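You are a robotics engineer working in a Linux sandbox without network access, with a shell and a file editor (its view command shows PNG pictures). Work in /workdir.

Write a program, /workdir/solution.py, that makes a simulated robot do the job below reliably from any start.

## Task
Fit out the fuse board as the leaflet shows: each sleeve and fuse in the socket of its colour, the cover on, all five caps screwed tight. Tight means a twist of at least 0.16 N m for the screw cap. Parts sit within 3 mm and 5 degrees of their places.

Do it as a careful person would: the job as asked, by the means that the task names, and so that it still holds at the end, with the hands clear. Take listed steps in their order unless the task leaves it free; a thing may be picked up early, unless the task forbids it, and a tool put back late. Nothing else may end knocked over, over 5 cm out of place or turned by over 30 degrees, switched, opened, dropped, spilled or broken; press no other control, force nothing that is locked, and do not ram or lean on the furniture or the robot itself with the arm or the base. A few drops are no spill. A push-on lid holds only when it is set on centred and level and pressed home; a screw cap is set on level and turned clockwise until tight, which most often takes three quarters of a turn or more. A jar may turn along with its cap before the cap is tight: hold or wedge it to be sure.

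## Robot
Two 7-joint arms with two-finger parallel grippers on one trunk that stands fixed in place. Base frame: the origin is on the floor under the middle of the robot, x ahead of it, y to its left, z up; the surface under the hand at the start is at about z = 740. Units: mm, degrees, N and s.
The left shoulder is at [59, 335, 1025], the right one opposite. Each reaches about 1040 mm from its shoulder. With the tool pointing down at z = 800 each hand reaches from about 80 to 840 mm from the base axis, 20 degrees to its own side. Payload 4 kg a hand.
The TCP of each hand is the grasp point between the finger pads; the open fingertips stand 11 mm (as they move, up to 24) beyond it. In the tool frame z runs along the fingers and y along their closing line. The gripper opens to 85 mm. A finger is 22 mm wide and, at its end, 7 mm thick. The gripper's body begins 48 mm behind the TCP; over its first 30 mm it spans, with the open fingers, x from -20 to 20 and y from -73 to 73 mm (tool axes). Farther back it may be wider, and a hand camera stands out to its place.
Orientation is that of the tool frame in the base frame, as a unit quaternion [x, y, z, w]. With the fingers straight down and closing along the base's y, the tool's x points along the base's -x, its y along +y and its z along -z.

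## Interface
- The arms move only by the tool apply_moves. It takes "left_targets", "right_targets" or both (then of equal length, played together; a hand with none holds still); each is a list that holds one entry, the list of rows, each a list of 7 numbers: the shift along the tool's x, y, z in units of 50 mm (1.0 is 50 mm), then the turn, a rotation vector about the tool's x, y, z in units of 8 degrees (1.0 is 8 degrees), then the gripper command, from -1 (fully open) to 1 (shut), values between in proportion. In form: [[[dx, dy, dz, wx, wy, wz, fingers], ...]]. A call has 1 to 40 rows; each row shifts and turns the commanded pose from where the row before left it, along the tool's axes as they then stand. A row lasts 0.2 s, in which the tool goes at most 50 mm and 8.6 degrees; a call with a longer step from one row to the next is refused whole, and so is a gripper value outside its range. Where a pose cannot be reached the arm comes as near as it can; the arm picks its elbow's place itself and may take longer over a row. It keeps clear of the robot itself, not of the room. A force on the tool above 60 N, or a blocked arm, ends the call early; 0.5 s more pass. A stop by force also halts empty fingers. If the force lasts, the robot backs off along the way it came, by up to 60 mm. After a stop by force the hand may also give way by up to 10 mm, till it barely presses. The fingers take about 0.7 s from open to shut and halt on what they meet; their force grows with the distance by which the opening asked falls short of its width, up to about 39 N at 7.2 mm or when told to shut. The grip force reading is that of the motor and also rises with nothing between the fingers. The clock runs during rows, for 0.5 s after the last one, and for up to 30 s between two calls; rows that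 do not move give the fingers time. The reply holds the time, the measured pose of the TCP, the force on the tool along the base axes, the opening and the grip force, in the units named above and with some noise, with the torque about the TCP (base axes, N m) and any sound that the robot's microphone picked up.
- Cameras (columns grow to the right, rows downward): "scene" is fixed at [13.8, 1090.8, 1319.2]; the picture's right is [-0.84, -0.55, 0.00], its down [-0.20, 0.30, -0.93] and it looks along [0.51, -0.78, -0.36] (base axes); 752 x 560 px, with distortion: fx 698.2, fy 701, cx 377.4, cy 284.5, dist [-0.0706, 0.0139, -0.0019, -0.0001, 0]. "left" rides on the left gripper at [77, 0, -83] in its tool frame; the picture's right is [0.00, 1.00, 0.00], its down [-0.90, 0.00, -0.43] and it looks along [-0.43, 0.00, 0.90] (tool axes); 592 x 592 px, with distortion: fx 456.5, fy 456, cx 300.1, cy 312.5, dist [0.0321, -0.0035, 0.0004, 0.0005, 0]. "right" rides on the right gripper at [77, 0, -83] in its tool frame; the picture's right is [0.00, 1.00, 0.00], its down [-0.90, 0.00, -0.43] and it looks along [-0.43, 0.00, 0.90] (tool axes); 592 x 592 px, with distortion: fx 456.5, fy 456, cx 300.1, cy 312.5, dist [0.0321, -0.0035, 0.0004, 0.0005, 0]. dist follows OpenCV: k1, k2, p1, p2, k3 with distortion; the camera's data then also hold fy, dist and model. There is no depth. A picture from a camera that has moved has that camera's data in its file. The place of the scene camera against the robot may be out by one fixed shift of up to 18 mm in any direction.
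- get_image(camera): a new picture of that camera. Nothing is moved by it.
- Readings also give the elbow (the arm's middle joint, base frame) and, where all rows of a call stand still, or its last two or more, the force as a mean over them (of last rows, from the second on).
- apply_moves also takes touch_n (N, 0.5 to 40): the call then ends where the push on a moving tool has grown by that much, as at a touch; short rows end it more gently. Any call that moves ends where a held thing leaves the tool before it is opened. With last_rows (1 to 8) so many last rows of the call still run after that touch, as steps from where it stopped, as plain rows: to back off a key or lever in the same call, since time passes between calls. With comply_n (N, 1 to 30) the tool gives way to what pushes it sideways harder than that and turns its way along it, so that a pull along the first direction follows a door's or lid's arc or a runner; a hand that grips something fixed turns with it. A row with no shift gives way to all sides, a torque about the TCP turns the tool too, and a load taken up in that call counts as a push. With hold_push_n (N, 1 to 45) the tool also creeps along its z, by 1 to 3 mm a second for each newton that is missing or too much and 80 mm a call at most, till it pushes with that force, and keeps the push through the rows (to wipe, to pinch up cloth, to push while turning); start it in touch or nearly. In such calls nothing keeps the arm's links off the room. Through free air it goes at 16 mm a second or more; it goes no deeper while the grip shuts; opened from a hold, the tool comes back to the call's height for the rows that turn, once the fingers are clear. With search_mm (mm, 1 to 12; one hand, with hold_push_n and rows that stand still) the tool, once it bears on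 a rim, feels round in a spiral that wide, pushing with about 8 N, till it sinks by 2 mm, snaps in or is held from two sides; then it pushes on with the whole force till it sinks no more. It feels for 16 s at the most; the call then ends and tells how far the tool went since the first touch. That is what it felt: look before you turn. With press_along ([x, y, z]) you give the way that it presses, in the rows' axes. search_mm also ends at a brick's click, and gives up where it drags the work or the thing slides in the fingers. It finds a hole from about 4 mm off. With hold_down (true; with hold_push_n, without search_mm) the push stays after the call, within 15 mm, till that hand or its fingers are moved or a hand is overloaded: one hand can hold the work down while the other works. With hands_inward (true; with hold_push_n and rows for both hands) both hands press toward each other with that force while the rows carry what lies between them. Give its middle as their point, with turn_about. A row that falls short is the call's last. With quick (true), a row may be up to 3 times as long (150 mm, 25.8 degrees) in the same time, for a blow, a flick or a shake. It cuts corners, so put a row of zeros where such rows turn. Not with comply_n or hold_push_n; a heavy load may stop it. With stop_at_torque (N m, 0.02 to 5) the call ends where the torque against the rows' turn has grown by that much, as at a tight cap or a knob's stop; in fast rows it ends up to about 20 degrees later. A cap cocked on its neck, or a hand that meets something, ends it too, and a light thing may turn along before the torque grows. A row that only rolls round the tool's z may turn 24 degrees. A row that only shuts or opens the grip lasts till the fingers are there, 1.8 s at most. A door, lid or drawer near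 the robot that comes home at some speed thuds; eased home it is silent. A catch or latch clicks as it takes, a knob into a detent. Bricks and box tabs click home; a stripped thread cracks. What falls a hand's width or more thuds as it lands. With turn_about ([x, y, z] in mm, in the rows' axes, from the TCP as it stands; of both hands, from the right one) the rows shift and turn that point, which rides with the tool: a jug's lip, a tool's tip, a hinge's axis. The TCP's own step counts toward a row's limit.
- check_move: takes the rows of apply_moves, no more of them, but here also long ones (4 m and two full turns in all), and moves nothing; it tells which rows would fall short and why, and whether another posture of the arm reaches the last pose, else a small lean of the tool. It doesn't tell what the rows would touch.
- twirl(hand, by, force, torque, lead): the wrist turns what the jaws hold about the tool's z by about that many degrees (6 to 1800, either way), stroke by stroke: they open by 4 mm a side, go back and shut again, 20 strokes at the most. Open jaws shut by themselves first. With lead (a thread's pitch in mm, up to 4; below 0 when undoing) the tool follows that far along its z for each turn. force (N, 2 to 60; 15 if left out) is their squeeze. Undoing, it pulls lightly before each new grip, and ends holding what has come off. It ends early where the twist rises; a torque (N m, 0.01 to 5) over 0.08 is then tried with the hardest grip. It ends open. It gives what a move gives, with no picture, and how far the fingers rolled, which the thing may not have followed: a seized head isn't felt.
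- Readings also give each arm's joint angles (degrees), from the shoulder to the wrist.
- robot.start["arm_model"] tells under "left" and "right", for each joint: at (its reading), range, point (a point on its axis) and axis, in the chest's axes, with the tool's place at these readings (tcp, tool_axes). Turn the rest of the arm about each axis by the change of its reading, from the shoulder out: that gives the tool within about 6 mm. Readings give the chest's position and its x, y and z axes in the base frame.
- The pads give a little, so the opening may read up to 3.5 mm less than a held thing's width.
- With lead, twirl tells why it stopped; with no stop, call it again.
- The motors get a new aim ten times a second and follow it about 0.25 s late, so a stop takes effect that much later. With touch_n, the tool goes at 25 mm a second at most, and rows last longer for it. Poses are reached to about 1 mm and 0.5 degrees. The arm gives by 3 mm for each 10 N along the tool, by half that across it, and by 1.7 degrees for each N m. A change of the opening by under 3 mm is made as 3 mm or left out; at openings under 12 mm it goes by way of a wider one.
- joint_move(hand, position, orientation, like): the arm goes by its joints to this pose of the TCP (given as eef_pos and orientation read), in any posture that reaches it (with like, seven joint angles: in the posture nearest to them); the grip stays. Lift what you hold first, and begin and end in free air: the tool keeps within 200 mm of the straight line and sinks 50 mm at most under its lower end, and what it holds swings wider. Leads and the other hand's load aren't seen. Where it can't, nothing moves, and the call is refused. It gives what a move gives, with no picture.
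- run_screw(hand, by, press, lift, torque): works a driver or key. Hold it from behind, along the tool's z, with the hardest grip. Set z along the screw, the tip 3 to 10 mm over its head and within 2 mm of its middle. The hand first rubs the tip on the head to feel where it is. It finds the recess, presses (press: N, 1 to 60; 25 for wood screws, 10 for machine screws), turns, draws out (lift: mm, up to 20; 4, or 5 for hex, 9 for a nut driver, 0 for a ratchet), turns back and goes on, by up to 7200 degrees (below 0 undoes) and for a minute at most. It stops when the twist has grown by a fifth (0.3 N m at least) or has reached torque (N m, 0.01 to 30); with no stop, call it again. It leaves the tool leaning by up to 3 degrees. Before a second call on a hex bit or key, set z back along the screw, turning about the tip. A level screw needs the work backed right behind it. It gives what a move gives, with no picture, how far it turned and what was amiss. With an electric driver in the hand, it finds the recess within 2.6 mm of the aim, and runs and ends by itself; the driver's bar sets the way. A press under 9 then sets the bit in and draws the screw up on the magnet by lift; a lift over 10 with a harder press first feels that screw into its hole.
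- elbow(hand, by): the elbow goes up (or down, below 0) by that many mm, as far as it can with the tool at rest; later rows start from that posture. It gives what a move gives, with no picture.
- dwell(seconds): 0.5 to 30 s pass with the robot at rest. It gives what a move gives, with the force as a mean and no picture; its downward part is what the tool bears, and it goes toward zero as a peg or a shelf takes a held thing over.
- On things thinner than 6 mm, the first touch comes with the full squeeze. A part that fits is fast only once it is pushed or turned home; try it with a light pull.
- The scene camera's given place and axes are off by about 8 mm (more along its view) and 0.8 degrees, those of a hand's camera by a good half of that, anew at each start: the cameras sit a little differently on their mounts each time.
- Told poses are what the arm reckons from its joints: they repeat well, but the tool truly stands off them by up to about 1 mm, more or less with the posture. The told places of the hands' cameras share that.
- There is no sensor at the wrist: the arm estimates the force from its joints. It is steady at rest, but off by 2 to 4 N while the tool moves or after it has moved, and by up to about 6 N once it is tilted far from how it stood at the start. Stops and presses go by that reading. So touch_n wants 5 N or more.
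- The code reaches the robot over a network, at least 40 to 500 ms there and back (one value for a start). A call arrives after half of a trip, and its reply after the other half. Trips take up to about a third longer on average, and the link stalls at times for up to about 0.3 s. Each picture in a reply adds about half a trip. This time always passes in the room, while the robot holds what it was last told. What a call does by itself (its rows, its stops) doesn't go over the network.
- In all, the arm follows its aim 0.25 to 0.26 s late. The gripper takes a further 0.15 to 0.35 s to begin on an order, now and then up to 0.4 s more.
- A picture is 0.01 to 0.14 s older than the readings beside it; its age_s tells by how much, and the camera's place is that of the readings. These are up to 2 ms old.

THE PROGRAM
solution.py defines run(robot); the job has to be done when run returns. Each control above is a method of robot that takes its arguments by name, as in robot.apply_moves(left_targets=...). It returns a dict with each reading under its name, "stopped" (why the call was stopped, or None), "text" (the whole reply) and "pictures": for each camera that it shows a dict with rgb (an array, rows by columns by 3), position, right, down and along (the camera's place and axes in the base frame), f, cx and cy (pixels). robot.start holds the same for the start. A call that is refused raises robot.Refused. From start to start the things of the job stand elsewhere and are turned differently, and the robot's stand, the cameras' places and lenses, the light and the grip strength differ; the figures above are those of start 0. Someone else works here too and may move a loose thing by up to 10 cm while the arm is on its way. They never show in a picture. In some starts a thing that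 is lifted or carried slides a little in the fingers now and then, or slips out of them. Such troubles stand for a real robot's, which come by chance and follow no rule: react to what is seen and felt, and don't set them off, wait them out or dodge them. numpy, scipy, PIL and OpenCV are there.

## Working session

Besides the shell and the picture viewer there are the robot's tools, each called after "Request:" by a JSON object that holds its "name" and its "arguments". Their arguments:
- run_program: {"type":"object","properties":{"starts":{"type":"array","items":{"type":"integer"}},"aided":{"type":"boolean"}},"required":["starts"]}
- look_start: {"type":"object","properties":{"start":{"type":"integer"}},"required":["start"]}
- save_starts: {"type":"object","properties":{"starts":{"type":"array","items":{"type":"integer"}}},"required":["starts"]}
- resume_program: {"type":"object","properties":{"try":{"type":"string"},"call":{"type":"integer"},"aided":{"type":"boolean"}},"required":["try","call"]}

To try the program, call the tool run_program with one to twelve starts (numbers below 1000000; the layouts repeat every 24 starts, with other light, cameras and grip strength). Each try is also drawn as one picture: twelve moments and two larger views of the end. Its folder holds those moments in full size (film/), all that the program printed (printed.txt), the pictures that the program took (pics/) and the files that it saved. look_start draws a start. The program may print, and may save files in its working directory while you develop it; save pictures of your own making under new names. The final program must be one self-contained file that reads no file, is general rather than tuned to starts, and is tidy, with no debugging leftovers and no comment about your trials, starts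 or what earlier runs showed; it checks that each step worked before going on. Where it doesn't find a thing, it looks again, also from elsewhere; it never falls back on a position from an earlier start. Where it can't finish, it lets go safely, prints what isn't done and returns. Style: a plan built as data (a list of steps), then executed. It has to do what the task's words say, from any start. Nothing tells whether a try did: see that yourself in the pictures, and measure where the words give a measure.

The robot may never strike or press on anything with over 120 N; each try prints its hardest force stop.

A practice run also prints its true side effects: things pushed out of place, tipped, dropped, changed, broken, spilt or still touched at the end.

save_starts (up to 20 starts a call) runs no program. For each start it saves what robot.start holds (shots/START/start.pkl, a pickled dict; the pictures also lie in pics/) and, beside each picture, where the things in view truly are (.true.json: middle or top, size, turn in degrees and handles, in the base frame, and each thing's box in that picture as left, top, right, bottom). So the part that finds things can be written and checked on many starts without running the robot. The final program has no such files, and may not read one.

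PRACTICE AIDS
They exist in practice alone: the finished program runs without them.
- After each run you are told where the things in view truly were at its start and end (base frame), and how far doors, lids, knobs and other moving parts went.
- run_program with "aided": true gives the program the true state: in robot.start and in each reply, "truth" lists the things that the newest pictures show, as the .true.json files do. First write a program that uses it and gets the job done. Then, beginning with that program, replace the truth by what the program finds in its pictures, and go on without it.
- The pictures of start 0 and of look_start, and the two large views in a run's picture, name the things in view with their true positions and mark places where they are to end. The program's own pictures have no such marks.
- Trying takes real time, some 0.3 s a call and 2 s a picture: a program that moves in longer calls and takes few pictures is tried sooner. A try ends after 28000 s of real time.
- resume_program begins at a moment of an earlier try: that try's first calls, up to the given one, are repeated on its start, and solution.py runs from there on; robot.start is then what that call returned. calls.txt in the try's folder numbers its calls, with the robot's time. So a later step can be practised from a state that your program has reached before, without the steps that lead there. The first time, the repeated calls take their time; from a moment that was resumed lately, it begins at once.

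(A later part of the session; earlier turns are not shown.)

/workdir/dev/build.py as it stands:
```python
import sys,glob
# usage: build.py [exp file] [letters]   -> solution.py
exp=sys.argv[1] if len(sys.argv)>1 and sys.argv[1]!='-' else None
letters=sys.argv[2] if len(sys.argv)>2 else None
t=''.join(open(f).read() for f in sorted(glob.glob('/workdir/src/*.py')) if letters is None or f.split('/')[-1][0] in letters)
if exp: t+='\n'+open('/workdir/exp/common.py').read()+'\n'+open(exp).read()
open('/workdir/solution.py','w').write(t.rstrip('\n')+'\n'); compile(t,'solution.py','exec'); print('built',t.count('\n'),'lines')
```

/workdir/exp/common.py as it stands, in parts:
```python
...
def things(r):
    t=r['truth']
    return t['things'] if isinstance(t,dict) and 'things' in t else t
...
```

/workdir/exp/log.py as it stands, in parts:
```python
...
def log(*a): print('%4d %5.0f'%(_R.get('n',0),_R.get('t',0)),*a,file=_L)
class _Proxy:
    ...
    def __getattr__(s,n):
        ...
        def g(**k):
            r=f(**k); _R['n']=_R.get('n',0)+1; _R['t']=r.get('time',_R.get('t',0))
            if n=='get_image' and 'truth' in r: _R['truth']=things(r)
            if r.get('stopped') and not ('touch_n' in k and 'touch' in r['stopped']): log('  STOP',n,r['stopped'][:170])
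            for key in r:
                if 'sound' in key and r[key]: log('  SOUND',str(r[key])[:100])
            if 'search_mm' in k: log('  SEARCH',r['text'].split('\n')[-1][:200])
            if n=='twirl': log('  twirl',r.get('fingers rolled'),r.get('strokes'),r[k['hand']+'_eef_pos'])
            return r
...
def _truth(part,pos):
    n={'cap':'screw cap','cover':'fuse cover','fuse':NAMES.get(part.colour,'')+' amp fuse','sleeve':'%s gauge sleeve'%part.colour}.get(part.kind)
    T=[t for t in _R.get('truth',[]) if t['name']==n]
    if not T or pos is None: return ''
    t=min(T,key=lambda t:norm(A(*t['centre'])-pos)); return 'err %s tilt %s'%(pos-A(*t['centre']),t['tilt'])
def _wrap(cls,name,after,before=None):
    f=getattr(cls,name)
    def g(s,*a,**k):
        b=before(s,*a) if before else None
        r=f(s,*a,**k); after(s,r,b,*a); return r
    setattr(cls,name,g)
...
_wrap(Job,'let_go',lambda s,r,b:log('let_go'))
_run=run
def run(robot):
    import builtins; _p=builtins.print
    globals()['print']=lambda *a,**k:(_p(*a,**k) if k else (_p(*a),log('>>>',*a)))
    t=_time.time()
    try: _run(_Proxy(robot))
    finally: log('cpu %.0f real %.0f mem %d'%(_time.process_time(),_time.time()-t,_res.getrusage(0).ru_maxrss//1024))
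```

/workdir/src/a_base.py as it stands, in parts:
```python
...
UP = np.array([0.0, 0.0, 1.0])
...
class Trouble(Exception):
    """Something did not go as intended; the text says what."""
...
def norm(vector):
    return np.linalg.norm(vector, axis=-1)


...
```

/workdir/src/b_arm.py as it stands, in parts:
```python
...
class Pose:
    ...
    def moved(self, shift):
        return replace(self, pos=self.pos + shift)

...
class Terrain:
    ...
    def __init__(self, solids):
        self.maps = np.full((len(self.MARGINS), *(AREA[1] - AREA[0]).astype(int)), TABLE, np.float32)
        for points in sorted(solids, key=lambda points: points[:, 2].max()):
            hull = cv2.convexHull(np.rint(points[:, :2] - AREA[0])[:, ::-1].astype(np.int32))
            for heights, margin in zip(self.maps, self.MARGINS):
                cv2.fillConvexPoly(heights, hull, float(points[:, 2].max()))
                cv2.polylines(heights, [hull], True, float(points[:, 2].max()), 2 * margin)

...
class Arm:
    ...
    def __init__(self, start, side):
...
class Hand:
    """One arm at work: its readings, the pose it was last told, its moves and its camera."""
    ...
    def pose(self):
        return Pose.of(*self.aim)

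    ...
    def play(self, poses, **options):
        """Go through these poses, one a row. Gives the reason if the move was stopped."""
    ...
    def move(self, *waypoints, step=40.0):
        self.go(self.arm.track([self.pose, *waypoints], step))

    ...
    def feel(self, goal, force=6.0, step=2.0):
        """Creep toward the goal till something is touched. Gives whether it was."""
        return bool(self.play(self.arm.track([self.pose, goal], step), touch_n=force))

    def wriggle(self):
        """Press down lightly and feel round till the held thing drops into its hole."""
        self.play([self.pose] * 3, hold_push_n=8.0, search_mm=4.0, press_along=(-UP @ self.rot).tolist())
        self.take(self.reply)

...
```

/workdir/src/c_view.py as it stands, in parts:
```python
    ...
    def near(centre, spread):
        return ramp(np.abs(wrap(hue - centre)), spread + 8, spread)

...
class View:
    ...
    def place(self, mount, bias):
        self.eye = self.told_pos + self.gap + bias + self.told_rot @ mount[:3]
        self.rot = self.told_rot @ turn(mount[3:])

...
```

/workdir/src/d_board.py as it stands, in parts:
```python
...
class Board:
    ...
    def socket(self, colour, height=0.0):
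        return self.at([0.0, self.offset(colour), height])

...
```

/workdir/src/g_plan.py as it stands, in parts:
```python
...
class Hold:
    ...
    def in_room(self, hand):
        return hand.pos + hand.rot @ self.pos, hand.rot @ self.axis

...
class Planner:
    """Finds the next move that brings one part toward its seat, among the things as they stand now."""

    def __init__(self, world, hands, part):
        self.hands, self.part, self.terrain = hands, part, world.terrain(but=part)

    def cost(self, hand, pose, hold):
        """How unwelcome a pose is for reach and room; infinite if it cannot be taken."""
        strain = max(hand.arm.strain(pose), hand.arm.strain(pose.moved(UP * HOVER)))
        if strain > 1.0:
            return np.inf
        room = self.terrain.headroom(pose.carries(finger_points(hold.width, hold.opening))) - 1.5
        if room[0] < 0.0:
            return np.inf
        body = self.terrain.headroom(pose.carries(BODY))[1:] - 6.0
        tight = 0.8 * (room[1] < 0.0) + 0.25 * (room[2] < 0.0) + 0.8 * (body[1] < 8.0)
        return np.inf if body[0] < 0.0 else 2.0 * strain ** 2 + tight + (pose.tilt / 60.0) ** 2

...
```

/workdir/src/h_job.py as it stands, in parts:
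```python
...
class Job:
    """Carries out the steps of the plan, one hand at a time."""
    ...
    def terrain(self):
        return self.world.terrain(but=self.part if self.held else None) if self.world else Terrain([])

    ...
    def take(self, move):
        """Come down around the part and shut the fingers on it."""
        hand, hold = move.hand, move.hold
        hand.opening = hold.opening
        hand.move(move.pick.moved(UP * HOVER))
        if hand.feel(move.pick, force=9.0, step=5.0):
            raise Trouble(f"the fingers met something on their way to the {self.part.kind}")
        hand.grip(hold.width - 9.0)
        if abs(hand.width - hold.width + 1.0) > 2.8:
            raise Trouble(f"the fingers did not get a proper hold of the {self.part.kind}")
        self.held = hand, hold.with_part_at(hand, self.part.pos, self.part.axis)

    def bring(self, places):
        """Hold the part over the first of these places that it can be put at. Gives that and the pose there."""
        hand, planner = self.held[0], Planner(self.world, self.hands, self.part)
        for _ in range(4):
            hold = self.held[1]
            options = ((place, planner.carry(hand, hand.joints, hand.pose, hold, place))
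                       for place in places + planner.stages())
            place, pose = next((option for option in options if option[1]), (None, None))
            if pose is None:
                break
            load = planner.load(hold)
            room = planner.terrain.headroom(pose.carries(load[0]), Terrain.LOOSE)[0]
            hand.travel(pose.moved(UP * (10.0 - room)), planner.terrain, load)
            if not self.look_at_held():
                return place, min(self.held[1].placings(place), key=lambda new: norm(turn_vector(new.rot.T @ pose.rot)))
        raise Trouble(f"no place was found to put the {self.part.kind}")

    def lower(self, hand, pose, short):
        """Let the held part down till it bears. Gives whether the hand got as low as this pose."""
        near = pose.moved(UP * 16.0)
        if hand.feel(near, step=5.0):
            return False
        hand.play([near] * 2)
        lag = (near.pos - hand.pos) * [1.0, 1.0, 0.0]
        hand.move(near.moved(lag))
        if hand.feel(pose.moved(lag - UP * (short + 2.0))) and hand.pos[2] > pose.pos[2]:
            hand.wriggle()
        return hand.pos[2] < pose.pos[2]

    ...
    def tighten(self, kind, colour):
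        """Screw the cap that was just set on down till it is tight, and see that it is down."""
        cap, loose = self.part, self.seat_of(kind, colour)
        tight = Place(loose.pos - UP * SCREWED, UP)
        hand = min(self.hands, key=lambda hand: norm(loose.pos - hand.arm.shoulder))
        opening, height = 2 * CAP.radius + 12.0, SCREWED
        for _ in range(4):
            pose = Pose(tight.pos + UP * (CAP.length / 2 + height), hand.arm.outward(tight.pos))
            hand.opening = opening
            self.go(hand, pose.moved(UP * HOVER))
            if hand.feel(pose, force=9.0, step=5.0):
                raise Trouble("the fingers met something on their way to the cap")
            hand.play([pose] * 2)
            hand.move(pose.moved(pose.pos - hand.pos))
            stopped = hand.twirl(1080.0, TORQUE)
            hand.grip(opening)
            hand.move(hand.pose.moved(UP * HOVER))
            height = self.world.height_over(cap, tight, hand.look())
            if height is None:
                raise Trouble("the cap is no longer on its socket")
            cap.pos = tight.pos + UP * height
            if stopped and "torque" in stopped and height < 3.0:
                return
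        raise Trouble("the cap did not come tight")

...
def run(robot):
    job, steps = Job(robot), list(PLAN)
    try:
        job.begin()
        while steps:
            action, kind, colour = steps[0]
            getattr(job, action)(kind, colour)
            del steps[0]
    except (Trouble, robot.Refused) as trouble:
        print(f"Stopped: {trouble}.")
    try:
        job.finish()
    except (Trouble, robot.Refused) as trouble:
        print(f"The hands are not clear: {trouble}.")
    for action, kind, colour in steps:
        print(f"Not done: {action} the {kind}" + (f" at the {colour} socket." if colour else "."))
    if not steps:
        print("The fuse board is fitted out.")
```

```bash
cd /workdir; ls runs/019_start4/ ; ls runs/019_start4/pics | head -100 | tr '\n' ' '; grep -n "get_image" runs/019_start4/calls.txt | sed -n 1,200p | awk '{print $1}' | tr '\n' ' '; cat dev/mont.py
```

```text
calls.txt
film
film.png
log.txt
pics
printed.txt
solution.py
000_left.json 000_left.png 000_right.json 000_right.png 000_scene.json 000_scene.png 006_left.json 006_left.png 008_left.json 008_left.png 011_left.json 011_left.png 013_left.json 013_left.png 015_left.json 015_left.png 018_left.json 018_left.png 023_right.json 023_right.png 025_right.json 025_right.png 028_right.json 028_right.png 030_right.json 030_right.png 032_right.json 032_right.png 035_right.json 035_right.png 040_left.json 040_left.png 043_left.json 043_left.png 045_left.json 045_left.png 049_right.json 049_right.png 052_right.json 052_right.png 055_right.json 055_right.png 059_left.json 059_left.png 066_left.json 066_left.png 075_left.json 075_left.png 082_left.json 082_left.png 090_left.json 090_left.png 092_left.json 092_left.png 098_left.json 098_left.png 106_left.json 106_left.png 108_left.json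 108_left.png 114_left.json 114_left.png 122_left.json 122_left.png 124_left.json 124_left.png 130_left.json 130_left.png 141_right.json 141_right.png 146_right.json 146_right.png 155_right.json 155_right.png 161_right.json 161_right.png 169_right.json 169_right.png 172_left.json 172_left.png 178_left.json 178_left.png 188_right.json 188_right.png 193_right.json 193_right.png 201_right.json 201_right.png 204_left.json 204_left.png 210_left.json 210_left.png 217_left.json 217_left.png 220_left.json 220_left.png 225_left.json 225_left.png 233_left.json 233_left.png 4:4 6:6 8:8 10:10 12:12 14:14 18:18 20:20 22:22 24:24 26:26 28:28 32:32 34:34 36:36 39:39 41:41 43:43 46:46 51:51 59:59 64:64 71:71 73:73 78:78 85:85 87:87 92:92 99:99 101:101 106:106 115:115 120:120 128:128 133:133 140:140 143:143 148:148 157:157 162:162 169:169 172:172 177:177 184:184 186:186 191:191 198:198 200:200 205:205 212:212 214:214 219:219 221:221 223:223 225:225 232:232 234:234 238:238 243:243 250:250 254:254 259:259 261:261 263:263 270:270 272:272 277:277 279:279 281:281 288:288 291:291 294:294 296:296 298:298 300:300 302:302 304:304 308:308 310:310 312:312 314:314 316:316 318:318 322:322 328:328 333:333 335:335 348:348 350:350 352:352 354:354 356:356 358:358 362:362 364:364 366:366 368:368 370:370 372:372 376:376 378:378 380:380 382:382 384:384 386:386 390:390 392:392 394:394 396:396 398:398 400:400 404:404 406:406 408:408 410:410 412:412 414:414 418:418 420:420 422:422 424:424 426:426 428:428 432:432 434:434 436:436 438:438 440:440 442:442 446:446 448:448 450:450 452:452 454:454 456:456 import sys,cv2,numpy as np
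out=sys.argv[1]; cols=int(sys.argv[2]); sz=int(sys.argv[3]); fs=sys.argv[4:]
ims=[]
for f in fs:
    im=cv2.imread(f); h,w=im.shape[:2]; s=sz/max(h,w)
    im=cv2.resize(im,None,fx=s,fy=s,interpolation=cv2.INTER_AREA if s<1 else cv2.INTER_CUBIC)
    c=np.zeros((sz,sz,3),np.uint8); c[:im.shape[0],:im.shape[1]]=im[:sz,:sz]
    cv2.putText(c,f.split('/')[-1][:-4],(3,14),0,.5,(0,0,255),1); ims.append(c)
while len(ims)%cols: ims.append(ims[0]*0)
cv2.imwrite(out,np.vstack([np.hstack(ims[i:i+cols]) for i in range(0,len(ims),cols)]),[1,90])
```

```bash
cd /workdir; python - <<'E'
import re
p='src/g_plan.py'; t=open(p).read()
t=t.replace('''    def __init__(self, world, hands, part):
        self.hands, self.part, self.terrain = hands, part, world.terrain(but=part)
''','''    def __init__(self, world, hands, part, clearance=1.5):
        self.hands, self.part, self.terrain = hands, part, world.terrain(but=part)
        self.clearance = clearance      # wanted under the fingers; below 0 they may come to rest on something
''')
t=t.replace("hold.width, hold.opening))) - 1.5","hold.width, hold.opening))) - self.clearance")
open(p,'w').write(t)
p='src/h_job.py'; t=open(p).read()
t=t.replace("hand, planner = self.held[0], Planner(self.world, self.hands, self.part)","hand, planner = self.held[0], Planner(self.world, self.hands, self.part, clearance=-1.5)")
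t=t.replace('''            raise Trouble(f"the fingers met something on their way to the {self.part.kind}")
        hand.grip''','''            raise Trouble(f"the fingers met something on their way to the {self.part.kind}")
        hand.settle(move.pick)
        hand.grip''')
t=t.replace('''        hand.play([near] * 2)
        lag = (near.pos - hand.pos) * [1.0, 1.0, 0.0]
        hand.move(near.moved(lag))
        if hand.feel(pose.moved(lag - UP * (short + 2.0))) and''','''        lag = hand.settle(near) * [1.0, 1.0, 0.0]
        if hand.feel(pose.moved(lag - UP * (short + 2.0))) and''')
t=t.replace('''            hand.play([pose] * 2)
            hand.move(pose.moved(pose.pos - hand.pos))
''','''            hand.settle(pose)
''')
open(p,'w').write(t)
p='src/b_arm.py'; t=open(p).read()
t=t.replace('''    def wriggle(self):''','''    def settle(self, pose):
        """Come to rest at a pose and make up for what the arm lags behind it. Gives that lag."""
        self.play([pose] * 2)
        lag = pose.pos - self.pos
        self.play([pose.moved(lag)] * 3)
        return lag

    def wriggle(self):''')
open(p,'w').write(t)
p='exp/log.py'; t=open(p).read()
t=t.replace("if 'search_mm' in k: log('  SEARCH',r['text'].split('\\n')[-1][:200])","if 'search_mm' in k: log('  SEARCH',[l[:200] for l in r['text'].split('\\n') if not l.startswith(('left_','right_','chest','time'))])")
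t=t.replace("_run=run\n",'''_look=Hand.look
def _look2(s):
    v=_look(s); _R['view']=v; return v
Hand.look=_look2
def _dump(tag,job_or_world,part,**k):
    v=_R['view']; h=v.hand; W=getattr(job_or_world,'world',job_or_world)
    d={a:getattr(v,a) for a in 'told_pos told_rot focal centre lens fingers gap size'.split()}
    d.update(png=cv2.imencode('.png',v.raw)[1],mount=h.mount,bias=h.bias,gains=h.gains,pos=h.pos,rot=h.rot,width=h.width,side=h.side,kind=part.kind,colour=part.colour,index=W.things.index(part),
             truth=_R.get('truth'),board=(W.board.x,W.board.y,W.board.yaw),things=[(t.pos,t.axis,t.fitted) for t in W.things],**k)
    pickle.dump(d,open('%s%04d.pkl'%(tag,_R['n']),'wb'))
_lah=Job.look_at_held
def _lah2(s):
    hand,hold=s.held; r=_lah(s)
    _dump('held',s,s.part,hold=(hold.pos,hold.axis,hold.width,hold.opening))
    if TRUST and r and _R.get('truth'):
        e=_truth(s.part,hold.in_room(hand)[0])
        if e and norm(np.array(e[e.index('[')+1:e.index(']')].split(),float))<2.5:
            log('  FALSE SLIDE ignored'); s.held=hand,hold; return False
    return r
Job.look_at_held=_lah2
_wrap(World,'height_over',lambda s,r,b,part,place,v:_dump('seat',s,part,place=(place.pos,place.axis),result=r))
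TRUST=True
_run=run
''')
t=t.replace("if n=='twirl': log('  twirl',r.get('fingers rolled'),r.get('strokes'),r[k['hand']+'_eef_pos'])","if n=='twirl': log('  twirl',[l[:200] for l in r['text'].split('\\n') if not l.startswith(('left_','right_','chest','time'))],r[k['hand']+'_eef_pos'])")
t=t.replace("if r.get('stopped') and not ('touch_n' in k and 'touch' in r['stopped']):","if r.get('stopped') and n!='twirl' and not ('touch_n' in k and 'as much as was asked' in r['stopped']):")
t=t.replace("globals()['print']=lambda *a,**k:(_p(*a,**k) if k else (_p(*a),log('>>>',*a)))","globals()['print']=lambda *a,**k:(_p(*a,**k) if k else (_p(*a),log('>>>',*a)))")
open(p,'w').write(t)
p='src/h_job.py'; t=open(p).read()
t=t.replace('''    for action, kind, colour in steps:
        print(f"Not done: {action} the {kind}" + (f" at the {colour} socket." if colour else "."))
    if not steps:
        print("The fuse board is fitted out.")
''','''    left = ", ".join(" ".join(filter(None, (action, colour, kind))) for action, kind, colour in steps)
    print(f"Not done: {left}." if steps else "The fuse board is fitted out.")
''')
open(p,'w').write(t)
E
python dev/build.py exp/log.py; df -h /workdir | tail -1; nproc; free -g
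```

```text
built 1613 lines
/dev/vda        252G  3.0G   79G   4% /
2
               total        used        free      shared  buff/cache   available
Mem:               3           0           3           0           0           3
Swap:              0           0           0
```

Request:
{"name": "run_program", "arguments": {"starts": [1,4,2,7], "aided": true}}

```text
start 1: the program ran to its end; ended at 262 s after 112 calls; force stops 0; side effects: none; picture: runs/020_start1/film.png
truly, at the start (base frame, mm): fuse cover middle [690.0, 50.0, 752.0], turned -90.0 degrees; green gauge sleeve middle [547.0, 597.0, 749.0], turned 26.0 degrees; six amp fuse middle [766.0, 355.0, 765.0], turned -60.0 degrees; red gauge sleeve middle [559.0, 454.0, 749.0], turned -174.0 degrees; ten amp fuse middle [635.0, 344.0, 765.0], turned -142.0 degrees; grey gauge sleeve middle [607.0, 293.0, 749.0], turned 36.0 degrees; sixteen amp fuse middle [733.0, 601.0, 765.0], turned -161.0 degrees; blue gauge sleeve middle [460.0, 384.0, 749.0], turned 78.0 degrees; twenty amp fuse middle [444.0, 299.0, 765.0], turned -38.0 degrees; yellow gauge sleeve middle [636.0, 460.0, 749.0], turned 73.0 degrees; twenty-five amp fuse middle [503.0, 399.0, 765.0], turned -125.0 degrees; screw cap middle [628.0, -180.0, 757.0], turned 150.0 degrees; screw cap middle [824.0, -162.0, 757.0], turned 129.0 degrees; screw cap middle [421.0, -198.0, 757.0], turned -146.0 degrees; screw cap middle [485.0, -203.0, 757.0], turned -49.0 degrees; screw cap middle [785.0, -14.0, 757.0], turned 28.0 degrees
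truly, at the end (base frame, mm): fuse cover middle [331.0, 0.0, 752.0], turned -180.0 degrees; green gauge sleeve middle [598.0, 189.0, 766.0], turned 31.0 degrees; six amp fuse middle [766.0, 355.0, 765.0], turned -60.0 degrees; red gauge sleeve middle [599.0, 129.0, 766.0], turned -177.0 degrees; ten amp fuse middle [635.0, 344.0, 765.0], turned -142.0 degrees; grey gauge sleeve middle [599.0, 69.0, 766.0], turned 39.0 degrees; sixteen amp fuse middle [733.0, 601.0, 765.0], turned -161.0 degrees; blue gauge sleeve middle [460.0, 384.0, 749.0], turned 78.0 degrees; twenty amp fuse middle [444.0, 299.0, 765.0], turned -38.0 degrees; yellow gauge sleeve middle [636.0, 460.0, 749.0], turned 73.0 degrees; twenty-five amp fuse middle [503.0, 399.0, 765.0], turned -125.0 degrees; screw cap middle [628.0, -180.0, 757.0], turned 150.0 degrees; screw cap middle [824.0, -162.0, 757.0], turned 129.0 degrees; screw cap middle [421.0, -198.0, 757.0], turned -146.0 degrees; screw cap middle [485.0, -203.0, 757.0], turned -49.0 degrees; screw cap middle [785.0, -14.0, 757.0], turned 28.0 degrees
Trying again: the sleeve does not sit in its place.
Trying again: the sleeve cannot be reached.
Trying again: the sleeve cannot be reached.
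Trying again: the sleeve cannot be reached.
Trying again: the sleeve cannot be reached.
Trying again: the sleeve cannot be reached.
Trying again: the sleeve cannot be reached.
Stopped: the sleeve cannot be reached.
Not done: seat grey sleeve, seat blue sleeve, seat yellow sleeve, seat cover, seat green fuse, seat red fuse, seat grey fuse, seat blue fuse, seat yellow fuse, seat green cap, tighten green cap, seat red cap, tighten red cap, seat grey cap, tighten grey cap, seat blue cap, tighten blue cap, seat yellow cap, tighten yellow cap.

start 4: the program ran to its end; ended at 1222 s after 445 calls; force stops 0; side effects: none; picture: runs/020_start4/film.png
truly, at the start (base frame, mm): fuse cover middle [748.0, 31.0, 752.0], turned -93.0 degrees; green gauge sleeve middle [768.0, 311.0, 749.0], turned -137.0 degrees; six amp fuse middle [652.0, -33.0, 765.0], turned 40.0 degrees; red gauge sleeve middle [478.0, 287.0, 749.0], turned -109.0 degrees; ten amp fuse middle [579.0, 315.0, 765.0], turned -97.0 degrees; grey gauge sleeve middle [613.0, 381.0, 749.0], turned 71.0 degrees; sixteen amp fuse middle [610.0, 464.0, 765.0], turned 43.0 degrees; blue gauge sleeve middle [613.0, 247.0, 749.0], turned 48.0 degrees; twenty amp fuse middle [468.0, 233.0, 765.0], turned -15.0 degrees; yellow gauge sleeve middle [461.0, 343.0, 749.0], turned 168.0 degrees; twenty-five amp fuse middle [776.0, 465.0, 765.0], turned 93.0 degrees; screw cap middle [654.0, -266.0, 757.0], turned 104.0 degrees; screw cap middle [372.0, -149.0, 757.0], turned 12.0 degrees; screw cap middle [396.0, -298.0, 757.0], turned 104.0 degrees; screw cap middle [768.0, -201.0, 757.0], turned 148.0 degrees; screw cap middle [729.0, -367.0, 757.0], turned -147.0 degrees
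truly, at the end (base frame, mm): fuse cover middle [597.0, 19.0, 762.0], turned -90.0 degrees; blue gauge sleeve middle [598.0, -40.0, 766.0], turned 45.0 degrees; yellow gauge sleeve middle [598.0, -100.0, 766.0], turned 174.0 degrees; twenty-five amp fuse middle [598.0, -100.0, 786.0], turned 117.0 degrees; screw cap middle [598.0, 20.0, 792.0], turned -46.0 degrees; screw cap middle [598.0, 140.0, 792.0], turned 61.0 degrees; screw cap middle [598.0, -40.0, 792.0], turned 33.0 degrees; screw cap middle [598.0, 80.0, 792.0], turned -30.0 degrees; screw cap middle [598.0, -100.0, 792.0], turned 168.0 degrees; fuse holder middle [710.0, 335.0, 751.0], turned -90.0 degrees
Trying again: the fingers did not get a proper hold of the sleeve.
Trying again: the cap does not sit in its place.
Trying again: the cap does not sit in its place.
Trying again: the cap does not sit in its place.
The fuse board is fitted out.

start 2: the program ran to its end; ended at 978 s after 467 calls; force stops 0; side effects: none; picture: runs/020_start2/film.png
truly, at the start (base frame, mm): fuse cover middle [387.0, -154.0, 752.0], turned 97.0 degrees; green gauge sleeve middle [656.0, 327.0, 749.0], turned 24.0 degrees; six amp fuse middle [604.0, 341.0, 765.0], turned 91.0 degrees; red gauge sleeve middle [787.0, 23.0, 749.0], turned -5.0 degrees; ten amp fuse middle [633.0, 180.0, 765.0], turned 3.0 degrees; grey gauge sleeve middle [553.0, 251.0, 749.0], turned -20.0 degrees; sixteen amp fuse middle [708.0, -136.0, 765.0], turned 50.0 degrees; blue gauge sleeve middle [569.0, 142.0, 749.0], turned 136.0 degrees; twenty amp fuse middle [808.0, 177.0, 765.0], turned -175.0 degrees; yellow gauge sleeve middle [590.0, 451.0, 749.0], turned -132.0 degrees; twenty-five amp fuse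 middle [794.0, 338.0, 750.0], turned 88.0 degrees; screw cap middle [763.0, -252.0, 757.0], turned 26.0 degrees; screw cap middle [725.0, -443.0, 757.0], turned -41.0 degrees; screw cap middle [783.0, -339.0, 757.0], turned 141.0 degrees; screw cap middle [514.0, -333.0, 757.0], turned -44.0 degrees; screw cap middle [733.0, -76.0, 757.0], turned -72.0 degrees
truly, at the end (base frame, mm): fuse cover middle [599.0, -81.0, 762.0], turned 90.0 degrees; six amp fuse middle [597.0, 40.0, 786.0], turned -74.0 degrees; red gauge sleeve middle [597.0, -20.0, 766.0], turned 36.0 degrees; ten amp fuse middle [597.0, -20.0, 786.0], turned 3.0 degrees; grey gauge sleeve middle [599.0, -80.0, 766.0], turned -21.0 degrees; sixteen amp fuse middle [599.0, -80.0, 786.0], turned 50.0 degrees; blue gauge sleeve middle [599.0, -140.0, 766.0], turned 143.0 degrees; twenty amp fuse middle [599.0, -141.0, 786.0], turned -175.0 degrees; yellow gauge sleeve middle [599.0, -200.0, 766.0], turned -135.0 degrees; twenty-five amp fuse middle [599.0, -200.0, 786.0], turned 102.0 degrees; screw cap middle [598.0, 40.0, 801.0], turned 165.0 degrees; screw cap middle [725.0, -443.0, 757.0], turned -41.0 degrees; screw cap middle [783.0, -339.0, 757.0], turned 141.0 degrees; screw cap middle [514.0, -333.0, 757.0], turned -44.0 degrees; screw cap middle [731.0, 20.0, 757.0], turned -94.0 degrees
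Trying again: the cap does not sit in its place.
Trying again: the cap does not sit in its place.
Trying again: the cap does not sit in its place.
Trying again: the cap does not sit in its place.
Trying again: the left arm did not get there: it fell short.
Trying again: the cap does not sit in its place.
Trying again: the cap does not sit in its place.
Stopped: the cap does not sit in its place.
Not done: seat green cap, tighten green cap, seat red cap, tighten red cap, seat grey cap, tighten grey cap, seat blue cap, tighten blue cap, seat yellow cap, tighten yellow cap.

start 7: the program ran to its end; ended at 1254 s after 571 calls; force stops 0; side effects: screwf cap broken; picture: runs/020_start7/film.png
truly, at the start (base frame, mm): fuse cover middle [776.0, 93.0, 752.0], turned 83.0 degrees; green gauge sleeve middle [499.0, 148.0, 749.0], turned -100.0 degrees; six amp fuse middle [410.0, 341.0, 765.0], turned 122.0 degrees; red gauge sleeve middle [824.0, 393.0, 749.0], turned 167.0 degrees; ten amp fuse middle [474.0, 354.0, 765.0], turned 116.0 degrees; grey gauge sleeve middle [781.0, 515.0, 749.0], turned -164.0 degrees; sixteen amp fuse middle [624.0, 368.0, 765.0], turned 62.0 degrees; blue gauge sleeve middle [556.0, 512.0, 749.0], turned -153.0 degrees; twenty amp fuse middle [608.0, 465.0, 765.0], turned 4.0 degrees; yellow gauge sleeve middle [508.0, 470.0, 749.0], turned -161.0 degrees; twenty-five amp fuse middle [680.0, 107.0, 765.0], turned -70.0 degrees; screw cap middle [458.0, -44.0, 757.0], turned 14.0 degrees; screw cap middle [469.0, 58.0, 757.0], turned -165.0 degrees; screw cap middle [476.0, -154.0, 757.0], turned -87.0 degrees; screw cap middle [593.0, -158.0, 757.0], turned 126.0 degrees; screw cap middle [697.0, -130.0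, 757.0], turned -46.0 degrees
truly, at the end (base frame, mm): fuse cover middle [598.0, 120.0, 762.0], turned 90.0 degrees; grey gauge sleeve middle [597.0, 120.0, 766.0], turned -166.0 degrees; sixteen amp fuse middle [598.0, 120.0, 786.0], turned 62.0 degrees; blue gauge sleeve middle [598.0, 60.0, 766.0], turned -149.0 degrees; twenty amp fuse middle [597.0, 60.0, 786.0], turned 4.0 degrees; twenty-five amp fuse middle [599.0, 1.0, 786.0], turned -70.0 degrees; screw cap middle [598.0, 240.0, 792.0], turned 134.0 degrees; screw cap middle [598.0, 180.0, 800.0], turned 21.0 degrees; screw cap middle [491.0, 273.0, 757.0], turned -100.0 degrees; screw cap middle [470.0, 181.0, 757.0], turned 90.0 degrees; fuse holder middle [710.0, 436.0, 751.0], turned -90.0 degrees
Trying again: the left arm did not get there: stopped in row 4 (left hand): the held thing left the tool; the commanded pose is now the measured one.
Trying again: the right arm did not get there: it fell short.
Trying again: the right arm did not get there: it fell short.
Trying again: the right arm did not get there: it fell short.
Trying again: the left arm did not get there: it fell short.
Trying again: the left arm did not get there: it fell short.
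Trying again: the right arm did not get there: it fell short.
Trying again: the right arm did not get there: it fell short.
Stopped: the right arm did not get there: it fell short.
The hands are not clear: the right arm did not get there: it fell short.
Not done: seat red cap, tighten red cap, seat grey cap, tighten grey cap, seat blue cap, tighten blue cap, seat yellow cap, tighten yellow cap.
```

```bash
cd /workdir; grep -v "held  d" runs/020_start1/log.txt | cut -c1-190 | head -30; echo; grep -v "held  d" runs/020_start4/log.txt | cut -c1-260 | awk '/ cap /{f=1} f' | head -70
```

```text
  43   100 survey; lost: []
  51   134 take green sleeve l [547.1 597.2 749.5] yaw 0 tilt 0 open 34 w 21.4 hold [ 0.3 -0.  27.7] lag [ 0.3  0.4 -0. ] err [0.1 0.2 0.5] tilt 0
  57   146   lower ok yaw 0 tilt 2 at [597.9 190.6 802.5] off [-0.1  0.  -2.4] touch
  60   149   height 2.2 err [0.2 1.6 0.5] tilt 0
  67   164 take red sleeve l [558.7 454.1 749.5] yaw 0 tilt 0 open 34 w 21.1 hold [ 0.2 -0.  27.9] lag [ 0.2  0.3 -0.2] err [-0.3  0.1  0.5] tilt 0
  73   176   lower ok yaw 0 tilt 2 at [598.3 130.6 803.3] off [-0.2  0.  -3. ] touch
  76   178   height 2.4 err [-0.7  1.6  0.5] tilt 0
  83   193 take grey sleeve l [606.9 293.6 749.5] yaw 15 tilt 0 open 34 w 21.8 hold [-0.   0.  27.5] lag [ 0.1 -0.2  0.2] err [-0.1  0.6  0.5] tilt 0
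  89   204   lower ok yaw 15 tilt 1 at [598.1  70.6 801.8] off [-0.  -0.  -1.8] touch
  92   207   height 4.3 err [-0.7  1.6  0.5] tilt 0
  92   207 >>> Trying again: the sleeve does not sit in its place.
  94   210 let_go
 101   225 take  cover l [690.5  51.2 752. ] yaw 90 tilt -12 open 67 w 53.8 hold [-0.2 -0.  15.4] lag [-0.5 -0.1  0.9] err [0.5 1.2 0. ] tilt 0
 107   238   lower ok yaw 0 tilt -12 at [334.5   0.  770. ] off [ 0.8  0.2 -2.9] touch
 109   241 >>> Trying again: the sleeve cannot be reached.
 111   247 let_go
 111   247 >>> Trying again: the sleeve cannot be reached.
 111   247 let_go
 111   247 >>> Trying again: the sleeve cannot be reached.
 111   247 let_go
 111   247 >>> Trying again: the sleeve cannot be reached.
 111   247 let_go
 111   247 >>> Trying again: the sleeve cannot be reached.
 111   247 let_go
 111   247 >>> Trying again: the sleeve cannot be reached.
 111   247 let_go
 111   247 >>> Stopped: the sleeve cannot be reached.
 111   247 let_go
 112   262 >>> Not done: seat grey sleeve, seat blue sleeve, seat yellow sleeve, seat cover, seat green fuse, seat red fuse, seat grey fuse, seat blue fuse, seat yellow fuse, seat green cap,
 112   262 cpu 38 real 143 mem 285

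 238   445 take  cap l [ 371.6 -149.5  757. ] yaw 237 tilt 50 open 47 w 34.4 hold [ 5.5  0.  18.3] lag [-0.2 -0.2  0.3] err [-0.4 -0.5  0. ] tilt 90
 244   456   lower ok yaw 240 tilt -42 at [593.8 132.8 821.4] off [ 0.3  0.2 -2.9] touch
 247   459   height 1.0 err [-0.2 -0.3  0. ] tilt 0
 252   543   twirl ['fingers rolled: 882.0', 'strokes: 7', 'stopped: the twist at the wrist rose to the torque asked for'] [597.9, 139.4, 818.4]
 255   546   height -0.4 err [-0.2 -0.3  0. ] tilt 0
 263   564 take  cap r [ 768.7 -201.   757. ] yaw 12 tilt 50 open 47 w 34.4 hold [ 5.2  0.  18.4] lag [ 0.2 -0.2  0.1] err [ 0.7 -0.   0. ] tilt 90
 269   577   lower ok yaw 150 tilt -39 at [591.8  83.2 820.9] off [-0.2 -0.  -2.5] 
 272   580   height 1.0 err [-0.2 -0.3  0. ] tilt 0
 278   670   twirl ['fingers rolled: 872.0', 'strokes: 7', 'stopped: the twist at the wrist rose to the torque asked for'] [598.7, 80.1, 818.4]
 281   673   height 3.8 err [-0.2 -0.3  0. ] tilt 0
 286   696   twirl ['fingers rolled: 1.0', 'strokes: 2', 'stopped: the twist at the wrist rose to the torque asked for'] [598.4, 79.2, 821.2]
 289   698   height 1.0 err [-0.2 -0.3  0. ] tilt 0
 297   716 take  cap r [ 654.9 -266.9  757. ] yaw 330 tilt 50 open 47 w 34.4 hold [ 5.4  0.  17.6] lag [-0.6 -0.3  0.6] err [ 0.9 -0.9  0. ] tilt 90
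 303   730   lower ok yaw 135 tilt -42 at [592.4  25.1 820.6] off [ 0.4 -0.1 -3.2] touch
 306   732   height 1.0 err [-0.2 -0.3  0. ] tilt 0
 312   812   twirl ['fingers rolled: 900.0', 'strokes: 6'] [598.6, 19.3, 816.6]
 315   815   height 1.0 err [-0.2 -0.3  0. ] tilt 0
 322   847   twirl ['fingers rolled: 1.0', 'strokes: 2', 'stopped: the twist at the wrist rose to the torque asked for'] [598.6, 19.3, 818.3]
 325   849   height 3.1 err [-0.2 -0.3  0. ] tilt 0
 330   868   twirl ['fingers rolled: 1.0', 'strokes: 2', 'stopped: the twist at the wrist rose to the torque asked for'] [597.7, 19.6, 820.5]
 333   871   height 3.3 err [-0.2 -0.3  0. ] tilt 0
 338   890   twirl ['fingers rolled: 2.0', 'strokes: 2', 'stopped: the twist at the wrist rose to the torque asked for'] [598.1, 19.4, 820.1]
 341   893   height 2.8 err [-0.2 -0.3  0. ] tilt 0
 348   907 take  cap l [ 395.5 -298.5  757. ] yaw 329 tilt 50 open 47 w 34.4 hold [ 4.9 -0.  18.1] lag [-0.1  0.5  0. ] err [-0.5 -0.5  0. ] tilt 90
 354   921   lower ok yaw 210 tilt -42 at [590.3 -44.6 821.4] off [ 0.5  0.4 -3. ] 
 357   925   height 0.5 err [-0.2 -0.3  0. ] tilt 0
 363  1012   twirl ['fingers rolled: 861.0', 'strokes: 7', 'stopped: the twist at the wrist rose to the torque asked for'] [598.4, -39.9, 818.2]
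 366  1015   height -0.5 err [-0.2 -0.3  0. ] tilt 0
 373  1028 take  cap r [ 728.6 -367.2  757. ] yaw -102 tilt -35 open 47 w 34.4 hold [-7.3 -0.  16.8] lag [0.3 0.6 0.4] err [-0.4 -0.2  0. ] tilt 90
 379  1042   lower ok yaw 60 tilt 55 at [ 593.3 -108.   818.5] off [ 0.  -0.4 -1.6] touch
 382  1044   height 5.5 err [-0.2 -0.3  0. ] tilt 0
 382  1044 >>> Trying again: the cap does not sit in its place.
 382  1044 let_go
 389  1061 take  cap r [600.4 -99.8 806.5] yaw 0 tilt 0 open 41 w 34.4 hold [-0.1 -0.  19.8] lag [-0.1  0.5  0.5] err [2.4 0.2 5.5] tilt 0
 391  1062   held SLID d [1.5 0.  7.8] ang 3.4  was err [-0.3 -0.   9.7] tilt 4
 397  1072   lower ok yaw 0 tilt -4 at [ 598.4 -100.3  832.4] off [ 1.   0.  -1.7] touch
 400  1074   height 4.7 err [-0.2 -0.3  0. ] tilt 0
 400  1074 >>> Trying again: the cap does not sit in its place.
 400  1074 let_go
 407  1088 take  cap r [600.1 -99.9 805.7] yaw 0 tilt 0 open 41 w 34.4 hold [ 0.  -0.  19.6] lag [0.  0.1 0.6] err [2.1 0.1 4.7] tilt 0
 409  1090   held SLID d [1.1 0.  7.4] ang 2.8  was err [-0.3 -0.1  9.9] tilt 2
 415  1099   lower ok yaw 0 tilt 3 at [ 595.3 -100.3  831.7] off [ 0.9  0.  -1.7] touch
 418  1102   height 5.3 err [-0.2 -0.3  0. ] tilt 0
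 418  1102 >>> Trying again: the cap does not sit in its place.
 418  1102 let_go
 425  1116 take  cap r [600.4 -99.9 806.3] yaw 0 tilt 0 open 41 w 34.4 hold [-0.2 -0.  20.3] lag [-0.3  0.4 -0.1] err [2.4 0.1 5.3] tilt 0
 427  1117   held SLID d [2.2 0.  9.3] ang 3.6  was err [-1.4  0.1 10.9] tilt 4
 433  1129   lower ok yaw 105 tilt -4 at [ 597.8 -100.3  834. ] off [-0.1  1.3 -1.7] touch
 436  1132   height 1.2 err [-0.2 -0.3  0. ] tilt 0
 441  1215   twirl ['fingers rolled: 872.0', 'strokes: 7', 'stopped: the twist at the wrist rose to the torque asked for'] [598.0, -100.6, 818.6]
 444  1218   height 2.7 err [-0.2 -0.3  0. ] tilt 0
 444  1218 let_go
 445  1222 >>> The fuse board is fitted out.
 445  1222 cpu 73 real 559 mem 289
```

```bash
cd /workdir; cut -c1-260 runs/020_start7/log.txt | awk '/ cap /{f=1} f' | head -80; grep -n "STOP\|SOUND\|SLID\|>>>" runs/020_start7/log.txt | head -8 | cut -c1-200
```

```text
 260   517 take  cap l [469.   57.3 757. ] yaw -120 tilt -25 open 47 w 34.3 hold [-7.2 -0.  16. ] lag [ 0.4 -0.1 -0.4] err [-0.  -0.7  0. ] tilt 90
 261   519   STOP apply_moves stopped in row 4 (left hand): the held thing left the tool; the commanded pose is now the measured one
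 261   519 >>> Trying again: the left arm did not get there: stopped in row 4 (left hand): the held thing left the tool; the commanded pose is now the measured one.
 263   522 let_go
 265   526   MOVED  cap [458.3 -43.8 757. ] [488.7 -62.5 757. ]
 268   536   found  cap [500.    3.3 757. ] [0.1 1.  0. ]
 273   546 take  cap r [488.4 -62.8 757. ] yaw 61 tilt -12 open 47 w 34.1 hold [-8.7  0.  13. ] lag [-0.  -0.7  1. ] err [ 0.4 -0.8  0. ] tilt 90
 275   551   held  d [ 2.1 -0.  -2.2] ang 0.7  was err [ 0.5 -0.2 -0.6] tilt 0
 279   558   lower ok yaw 15 tilt 77 at [589.3 237.7 812.8] off [-0.9 -0.1 -0.5] touch
 282   561   height 3.9 err [0.1 0.1 0. ] tilt 0
 288   651   twirl ['fingers rolled: 872.0', 'strokes: 7', 'stopped: the twist at the wrist rose to the torque asked for'] [598.4, 240.0, 818.9]
 291   654   height 0.5 err [0.1 0.1 0. ] tilt 0
 298   669 take  cap l [500.7   2.7 757. ] yaw 359 tilt 0 open 63 w 50.4 hold [-0.1 -0.   9.8] lag [-0.1  0.4  0.2] err [ 0.7 -0.3  0. ] tilt 89
 300   673   held  d [-0.3  0.   0.3] ang 0.4  was err [-0.2 -0.9 -0.2] tilt 90
 304   681   lower ok yaw -90 tilt 0 at [430.   -0.4 769.1] off [ 0.2  0.1 -1.9] 
 314   704 take  cap r [429.8   0.7 757. ] yaw -1 tilt -25 open 41 w 33.5 hold [-7.7 -0.  15. ] lag [-0.1  0.4  0.8] err [-0.2  0.7  0. ] tilt 89
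 316   708   held  d [ 2.3  0.  -2.5] ang 1.0  was err [ 0.4 -0.   0.4] tilt 1
 321   722   STOP apply_moves stopped in row 3 (right hand): it sank and bears again, or is held from two sides; the commanded pose is now the measured one
 321   722   SEARCH ["right joints allow a turn about the tool's z of: [140.0, -310.0]", 'the right tool went since the first touch: [0.0, 0.0, 0.0]', 'stopped in row 3 (right hand): it sank and bears again, or is held from two sides; the commanded pose is now
 321   722   lower FAILED yaw 0 tilt 64 at [589.3 180.1 814.3] off [-0.8  0.2  0.4] touch
 323   723   held  d [ 0.2 -0.  -0.2] ang 0.5  was err [-0.3  0.1  3.3] tilt 0
 328   748   SEARCH ["right joints allow a turn about the tool's z of: [140.0, -310.0]", 'the right tool went since the first touch: [-0.2, 0.1, -0.1]']
 328   748   lower FAILED yaw 0 tilt 63 at [589.5 180.1 814.1] off [-1.2  0.3  0.6] 
 329   750 >>> Trying again: the right arm did not get there: it fell short.
 332   754 let_go
 339   767 take  cap r [ 697.7 -130.2  757. ] yaw -1 tilt 12 open 47 w 34.1 hold [-7. -0. 10.] lag [0.6 0.1 0.7] err [ 0.7 -0.2  0. ] tilt 90
 341   770   held  d [ 0.1  0.  -0.7] ang 1.4  was err [ 0.6 -0.4 -0.9] tilt 91
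 345   778   lower ok yaw -0 tilt 10 at [435.1  -0.  769.4] off [-0.5  0.2 -1.4] 
 349   784   LOST  cap [430.   0. 757.]
 375   823   found  cap [428.    7.7 757. ] [ 1. -0.  0.]
 375   823 survey; lost: [' cap']
 382   841 take  cap r [428.    8.1 757. ] yaw -0 tilt -25 open 41 w 33.5 hold [-7.  -0.  15.7] lag [ 0.2  0.1 -0.1] err [0.  0.1 0. ] tilt 90
 383   845 >>> Trying again: the right arm did not get there: it fell short.
 386   850 let_go
 393   864 take  cap r [ 476.  -152.5  757. ] yaw -41 tilt -35 open 47 w 34.3 hold [-6.   0.  17.4] lag [-0.3 -0.4 -0.8] err [-0.   1.5  0. ] tilt 90
 394   869 >>> Trying again: the right arm did not get there: it fell short.
 397   873 let_go
 406   896 take  cap l [ 592.6 -158.4  757. ] yaw 351 tilt 50 open 47 w 34.3 hold [ 5.8  0.  18.1] lag [ 0.2 -0.2  0.6] err [-0.4 -0.4  0. ] tilt 90
 407   902 >>> Trying again: the left arm did not get there: it fell short.
 410   905 let_go
 436   947   found  cap [726.8 238.2 757. ] [-1.   0.1  0. ]
 436   947   found  cap [838.9 197.1 757. ] [-0.  1.  0.]
 436   947 survey; lost: [' cap', ' cap']
 445   978 take  cap l [727.2 237.6 757. ] yaw 175 tilt -12 open 47 w 34.3 hold [-7.7 -0.  18.7] lag [-0.2 -0.2  0.1] err [ 0.2 -0.4  0. ] tilt 90
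 447   988 >>> Trying again: the left arm did not get there: it fell short.
 450   992 let_go
 457  1004 take  cap l [838.5 195.6 757. ] yaw 362 tilt 60 open 63 w 50.4 hold [-0.  -0.  14.8] lag [-0.2  0.4 -0. ] err [ 0.5 -0.4  0. ] tilt 90
 459  1010   held  d [-1.8  0.   1.5] ang 0.2  was err [ 0.6 -1.4  0.3] tilt 91
 463  1019   lower ok yaw -90 tilt 0 at [430.   -1.8 775.3] off [-0.4  0.1 -1.2] touch
 473  1040 take  cap r [428.6   3.3 757. ] yaw 0 tilt -25 open 41 w 34.1 hold [-7.4  0.  15.6] lag [-0.1 -0.3 -0. ] err [-0.4  0.3  0. ] tilt 90
 474  1045 >>> Trying again: the right arm did not get there: it fell short.
 477  1049 let_go
 504  1089   found  cap [491.3 272.5 757. ] [ 1.  -0.2  0. ]
 504  1089   found  cap [659.1 297.7 765. ] [ 0.  0. -1.]
 504  1089 survey; lost: [' cap', ' cap']
 513  1117 take  cap l [658.9 298.6 765. ] yaw 75 tilt -35 open 47 w 34.1 hold [ 0.2 -0.  12. ] lag [-0.3  0.4  0. ] err [-0.1  0.6  0. ] tilt 180
 515  1125   held  d [ 1.1  0.  -1. ] ang 3.0  was err [-0.9 -0.5 -0. ] tilt 90
 520  1150   SEARCH ["left joints allow a turn about the tool's z of: [350.0, -20.0]", 'the left tool went since the first touch: [-1.3, -0.4, 0.0]']
 520  1150   lower FAILED yaw -1 tilt 52 at [420.5   0.1 764.7] off [-0.6 -0.1  0.1] 
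 522  1152   held  d [-0.9 -0.   0.9] ang 0.4  was err [-0.9 -0.7  1.2] tilt 93
 526  1160   lower ok yaw -1 tilt 52 at [420.3   0.2 766. ] off [-0.4 -0.3 -0.8] touch
 532  1177   LOST  cap [430.   0. 757.]
 559  1221   found  cap [429.4   9.5 757. ] [ 1. -0.  0.]
 559  1221 survey; lost: [' cap', ' cap']
 566  1240 take  cap r [429.  10. 757.] yaw -0 tilt -25 open 41 w 33.5 hold [-7.3  0.  16.2] lag [-0.3 -0.3 -0.5] err [ 0. -0.  0.] tilt 90
 567  1244 >>> Trying again: the right arm did not get there: it fell short.
 570  1248 let_go
 570  1248 >>> Stopped: the right arm did not get there: it fell short.
 570  1248 let_go
 571  1254 >>> The hands are not clear: the right arm did not get there: it fell short.
 571  1254 >>> Not done: seat red cap, tighten red cap, seat grey cap, tighten grey cap, seat blue cap, tighten blue cap, seat yellow cap, tighten yellow cap.
 571  1254 cpu 91 real 591 mem 285
37: 198   404   held SLID d [-12.7  -0.    6.3] ang 13.9  was err [0.9 0.  0.3] tilt 0
38: 198   404   FALSE SLIDE ignored
42: 214   434   held SLID d [-9.  -0.   2.7] ang 17.4  was err [ 0.2 -0.   0.3] tilt 0
43: 214   434   FALSE SLIDE ignored
47: 230   464   held SLID d [ 3.7  0.  -4.9] ang 4.2  was err [ 0.1 -0.  -0.4] tilt 0
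48: 230   464   FALSE SLIDE ignored
56: 261   519   STOP apply_moves stopped in row 4 (left hand): the held thing left the tool; the commanded pose is now the measured one
57: 261   519 >>> Trying again: the left arm did not get there: stopped in row 4 (left hand): the held thing left the tool; the commanded pose is now the measured one.
```

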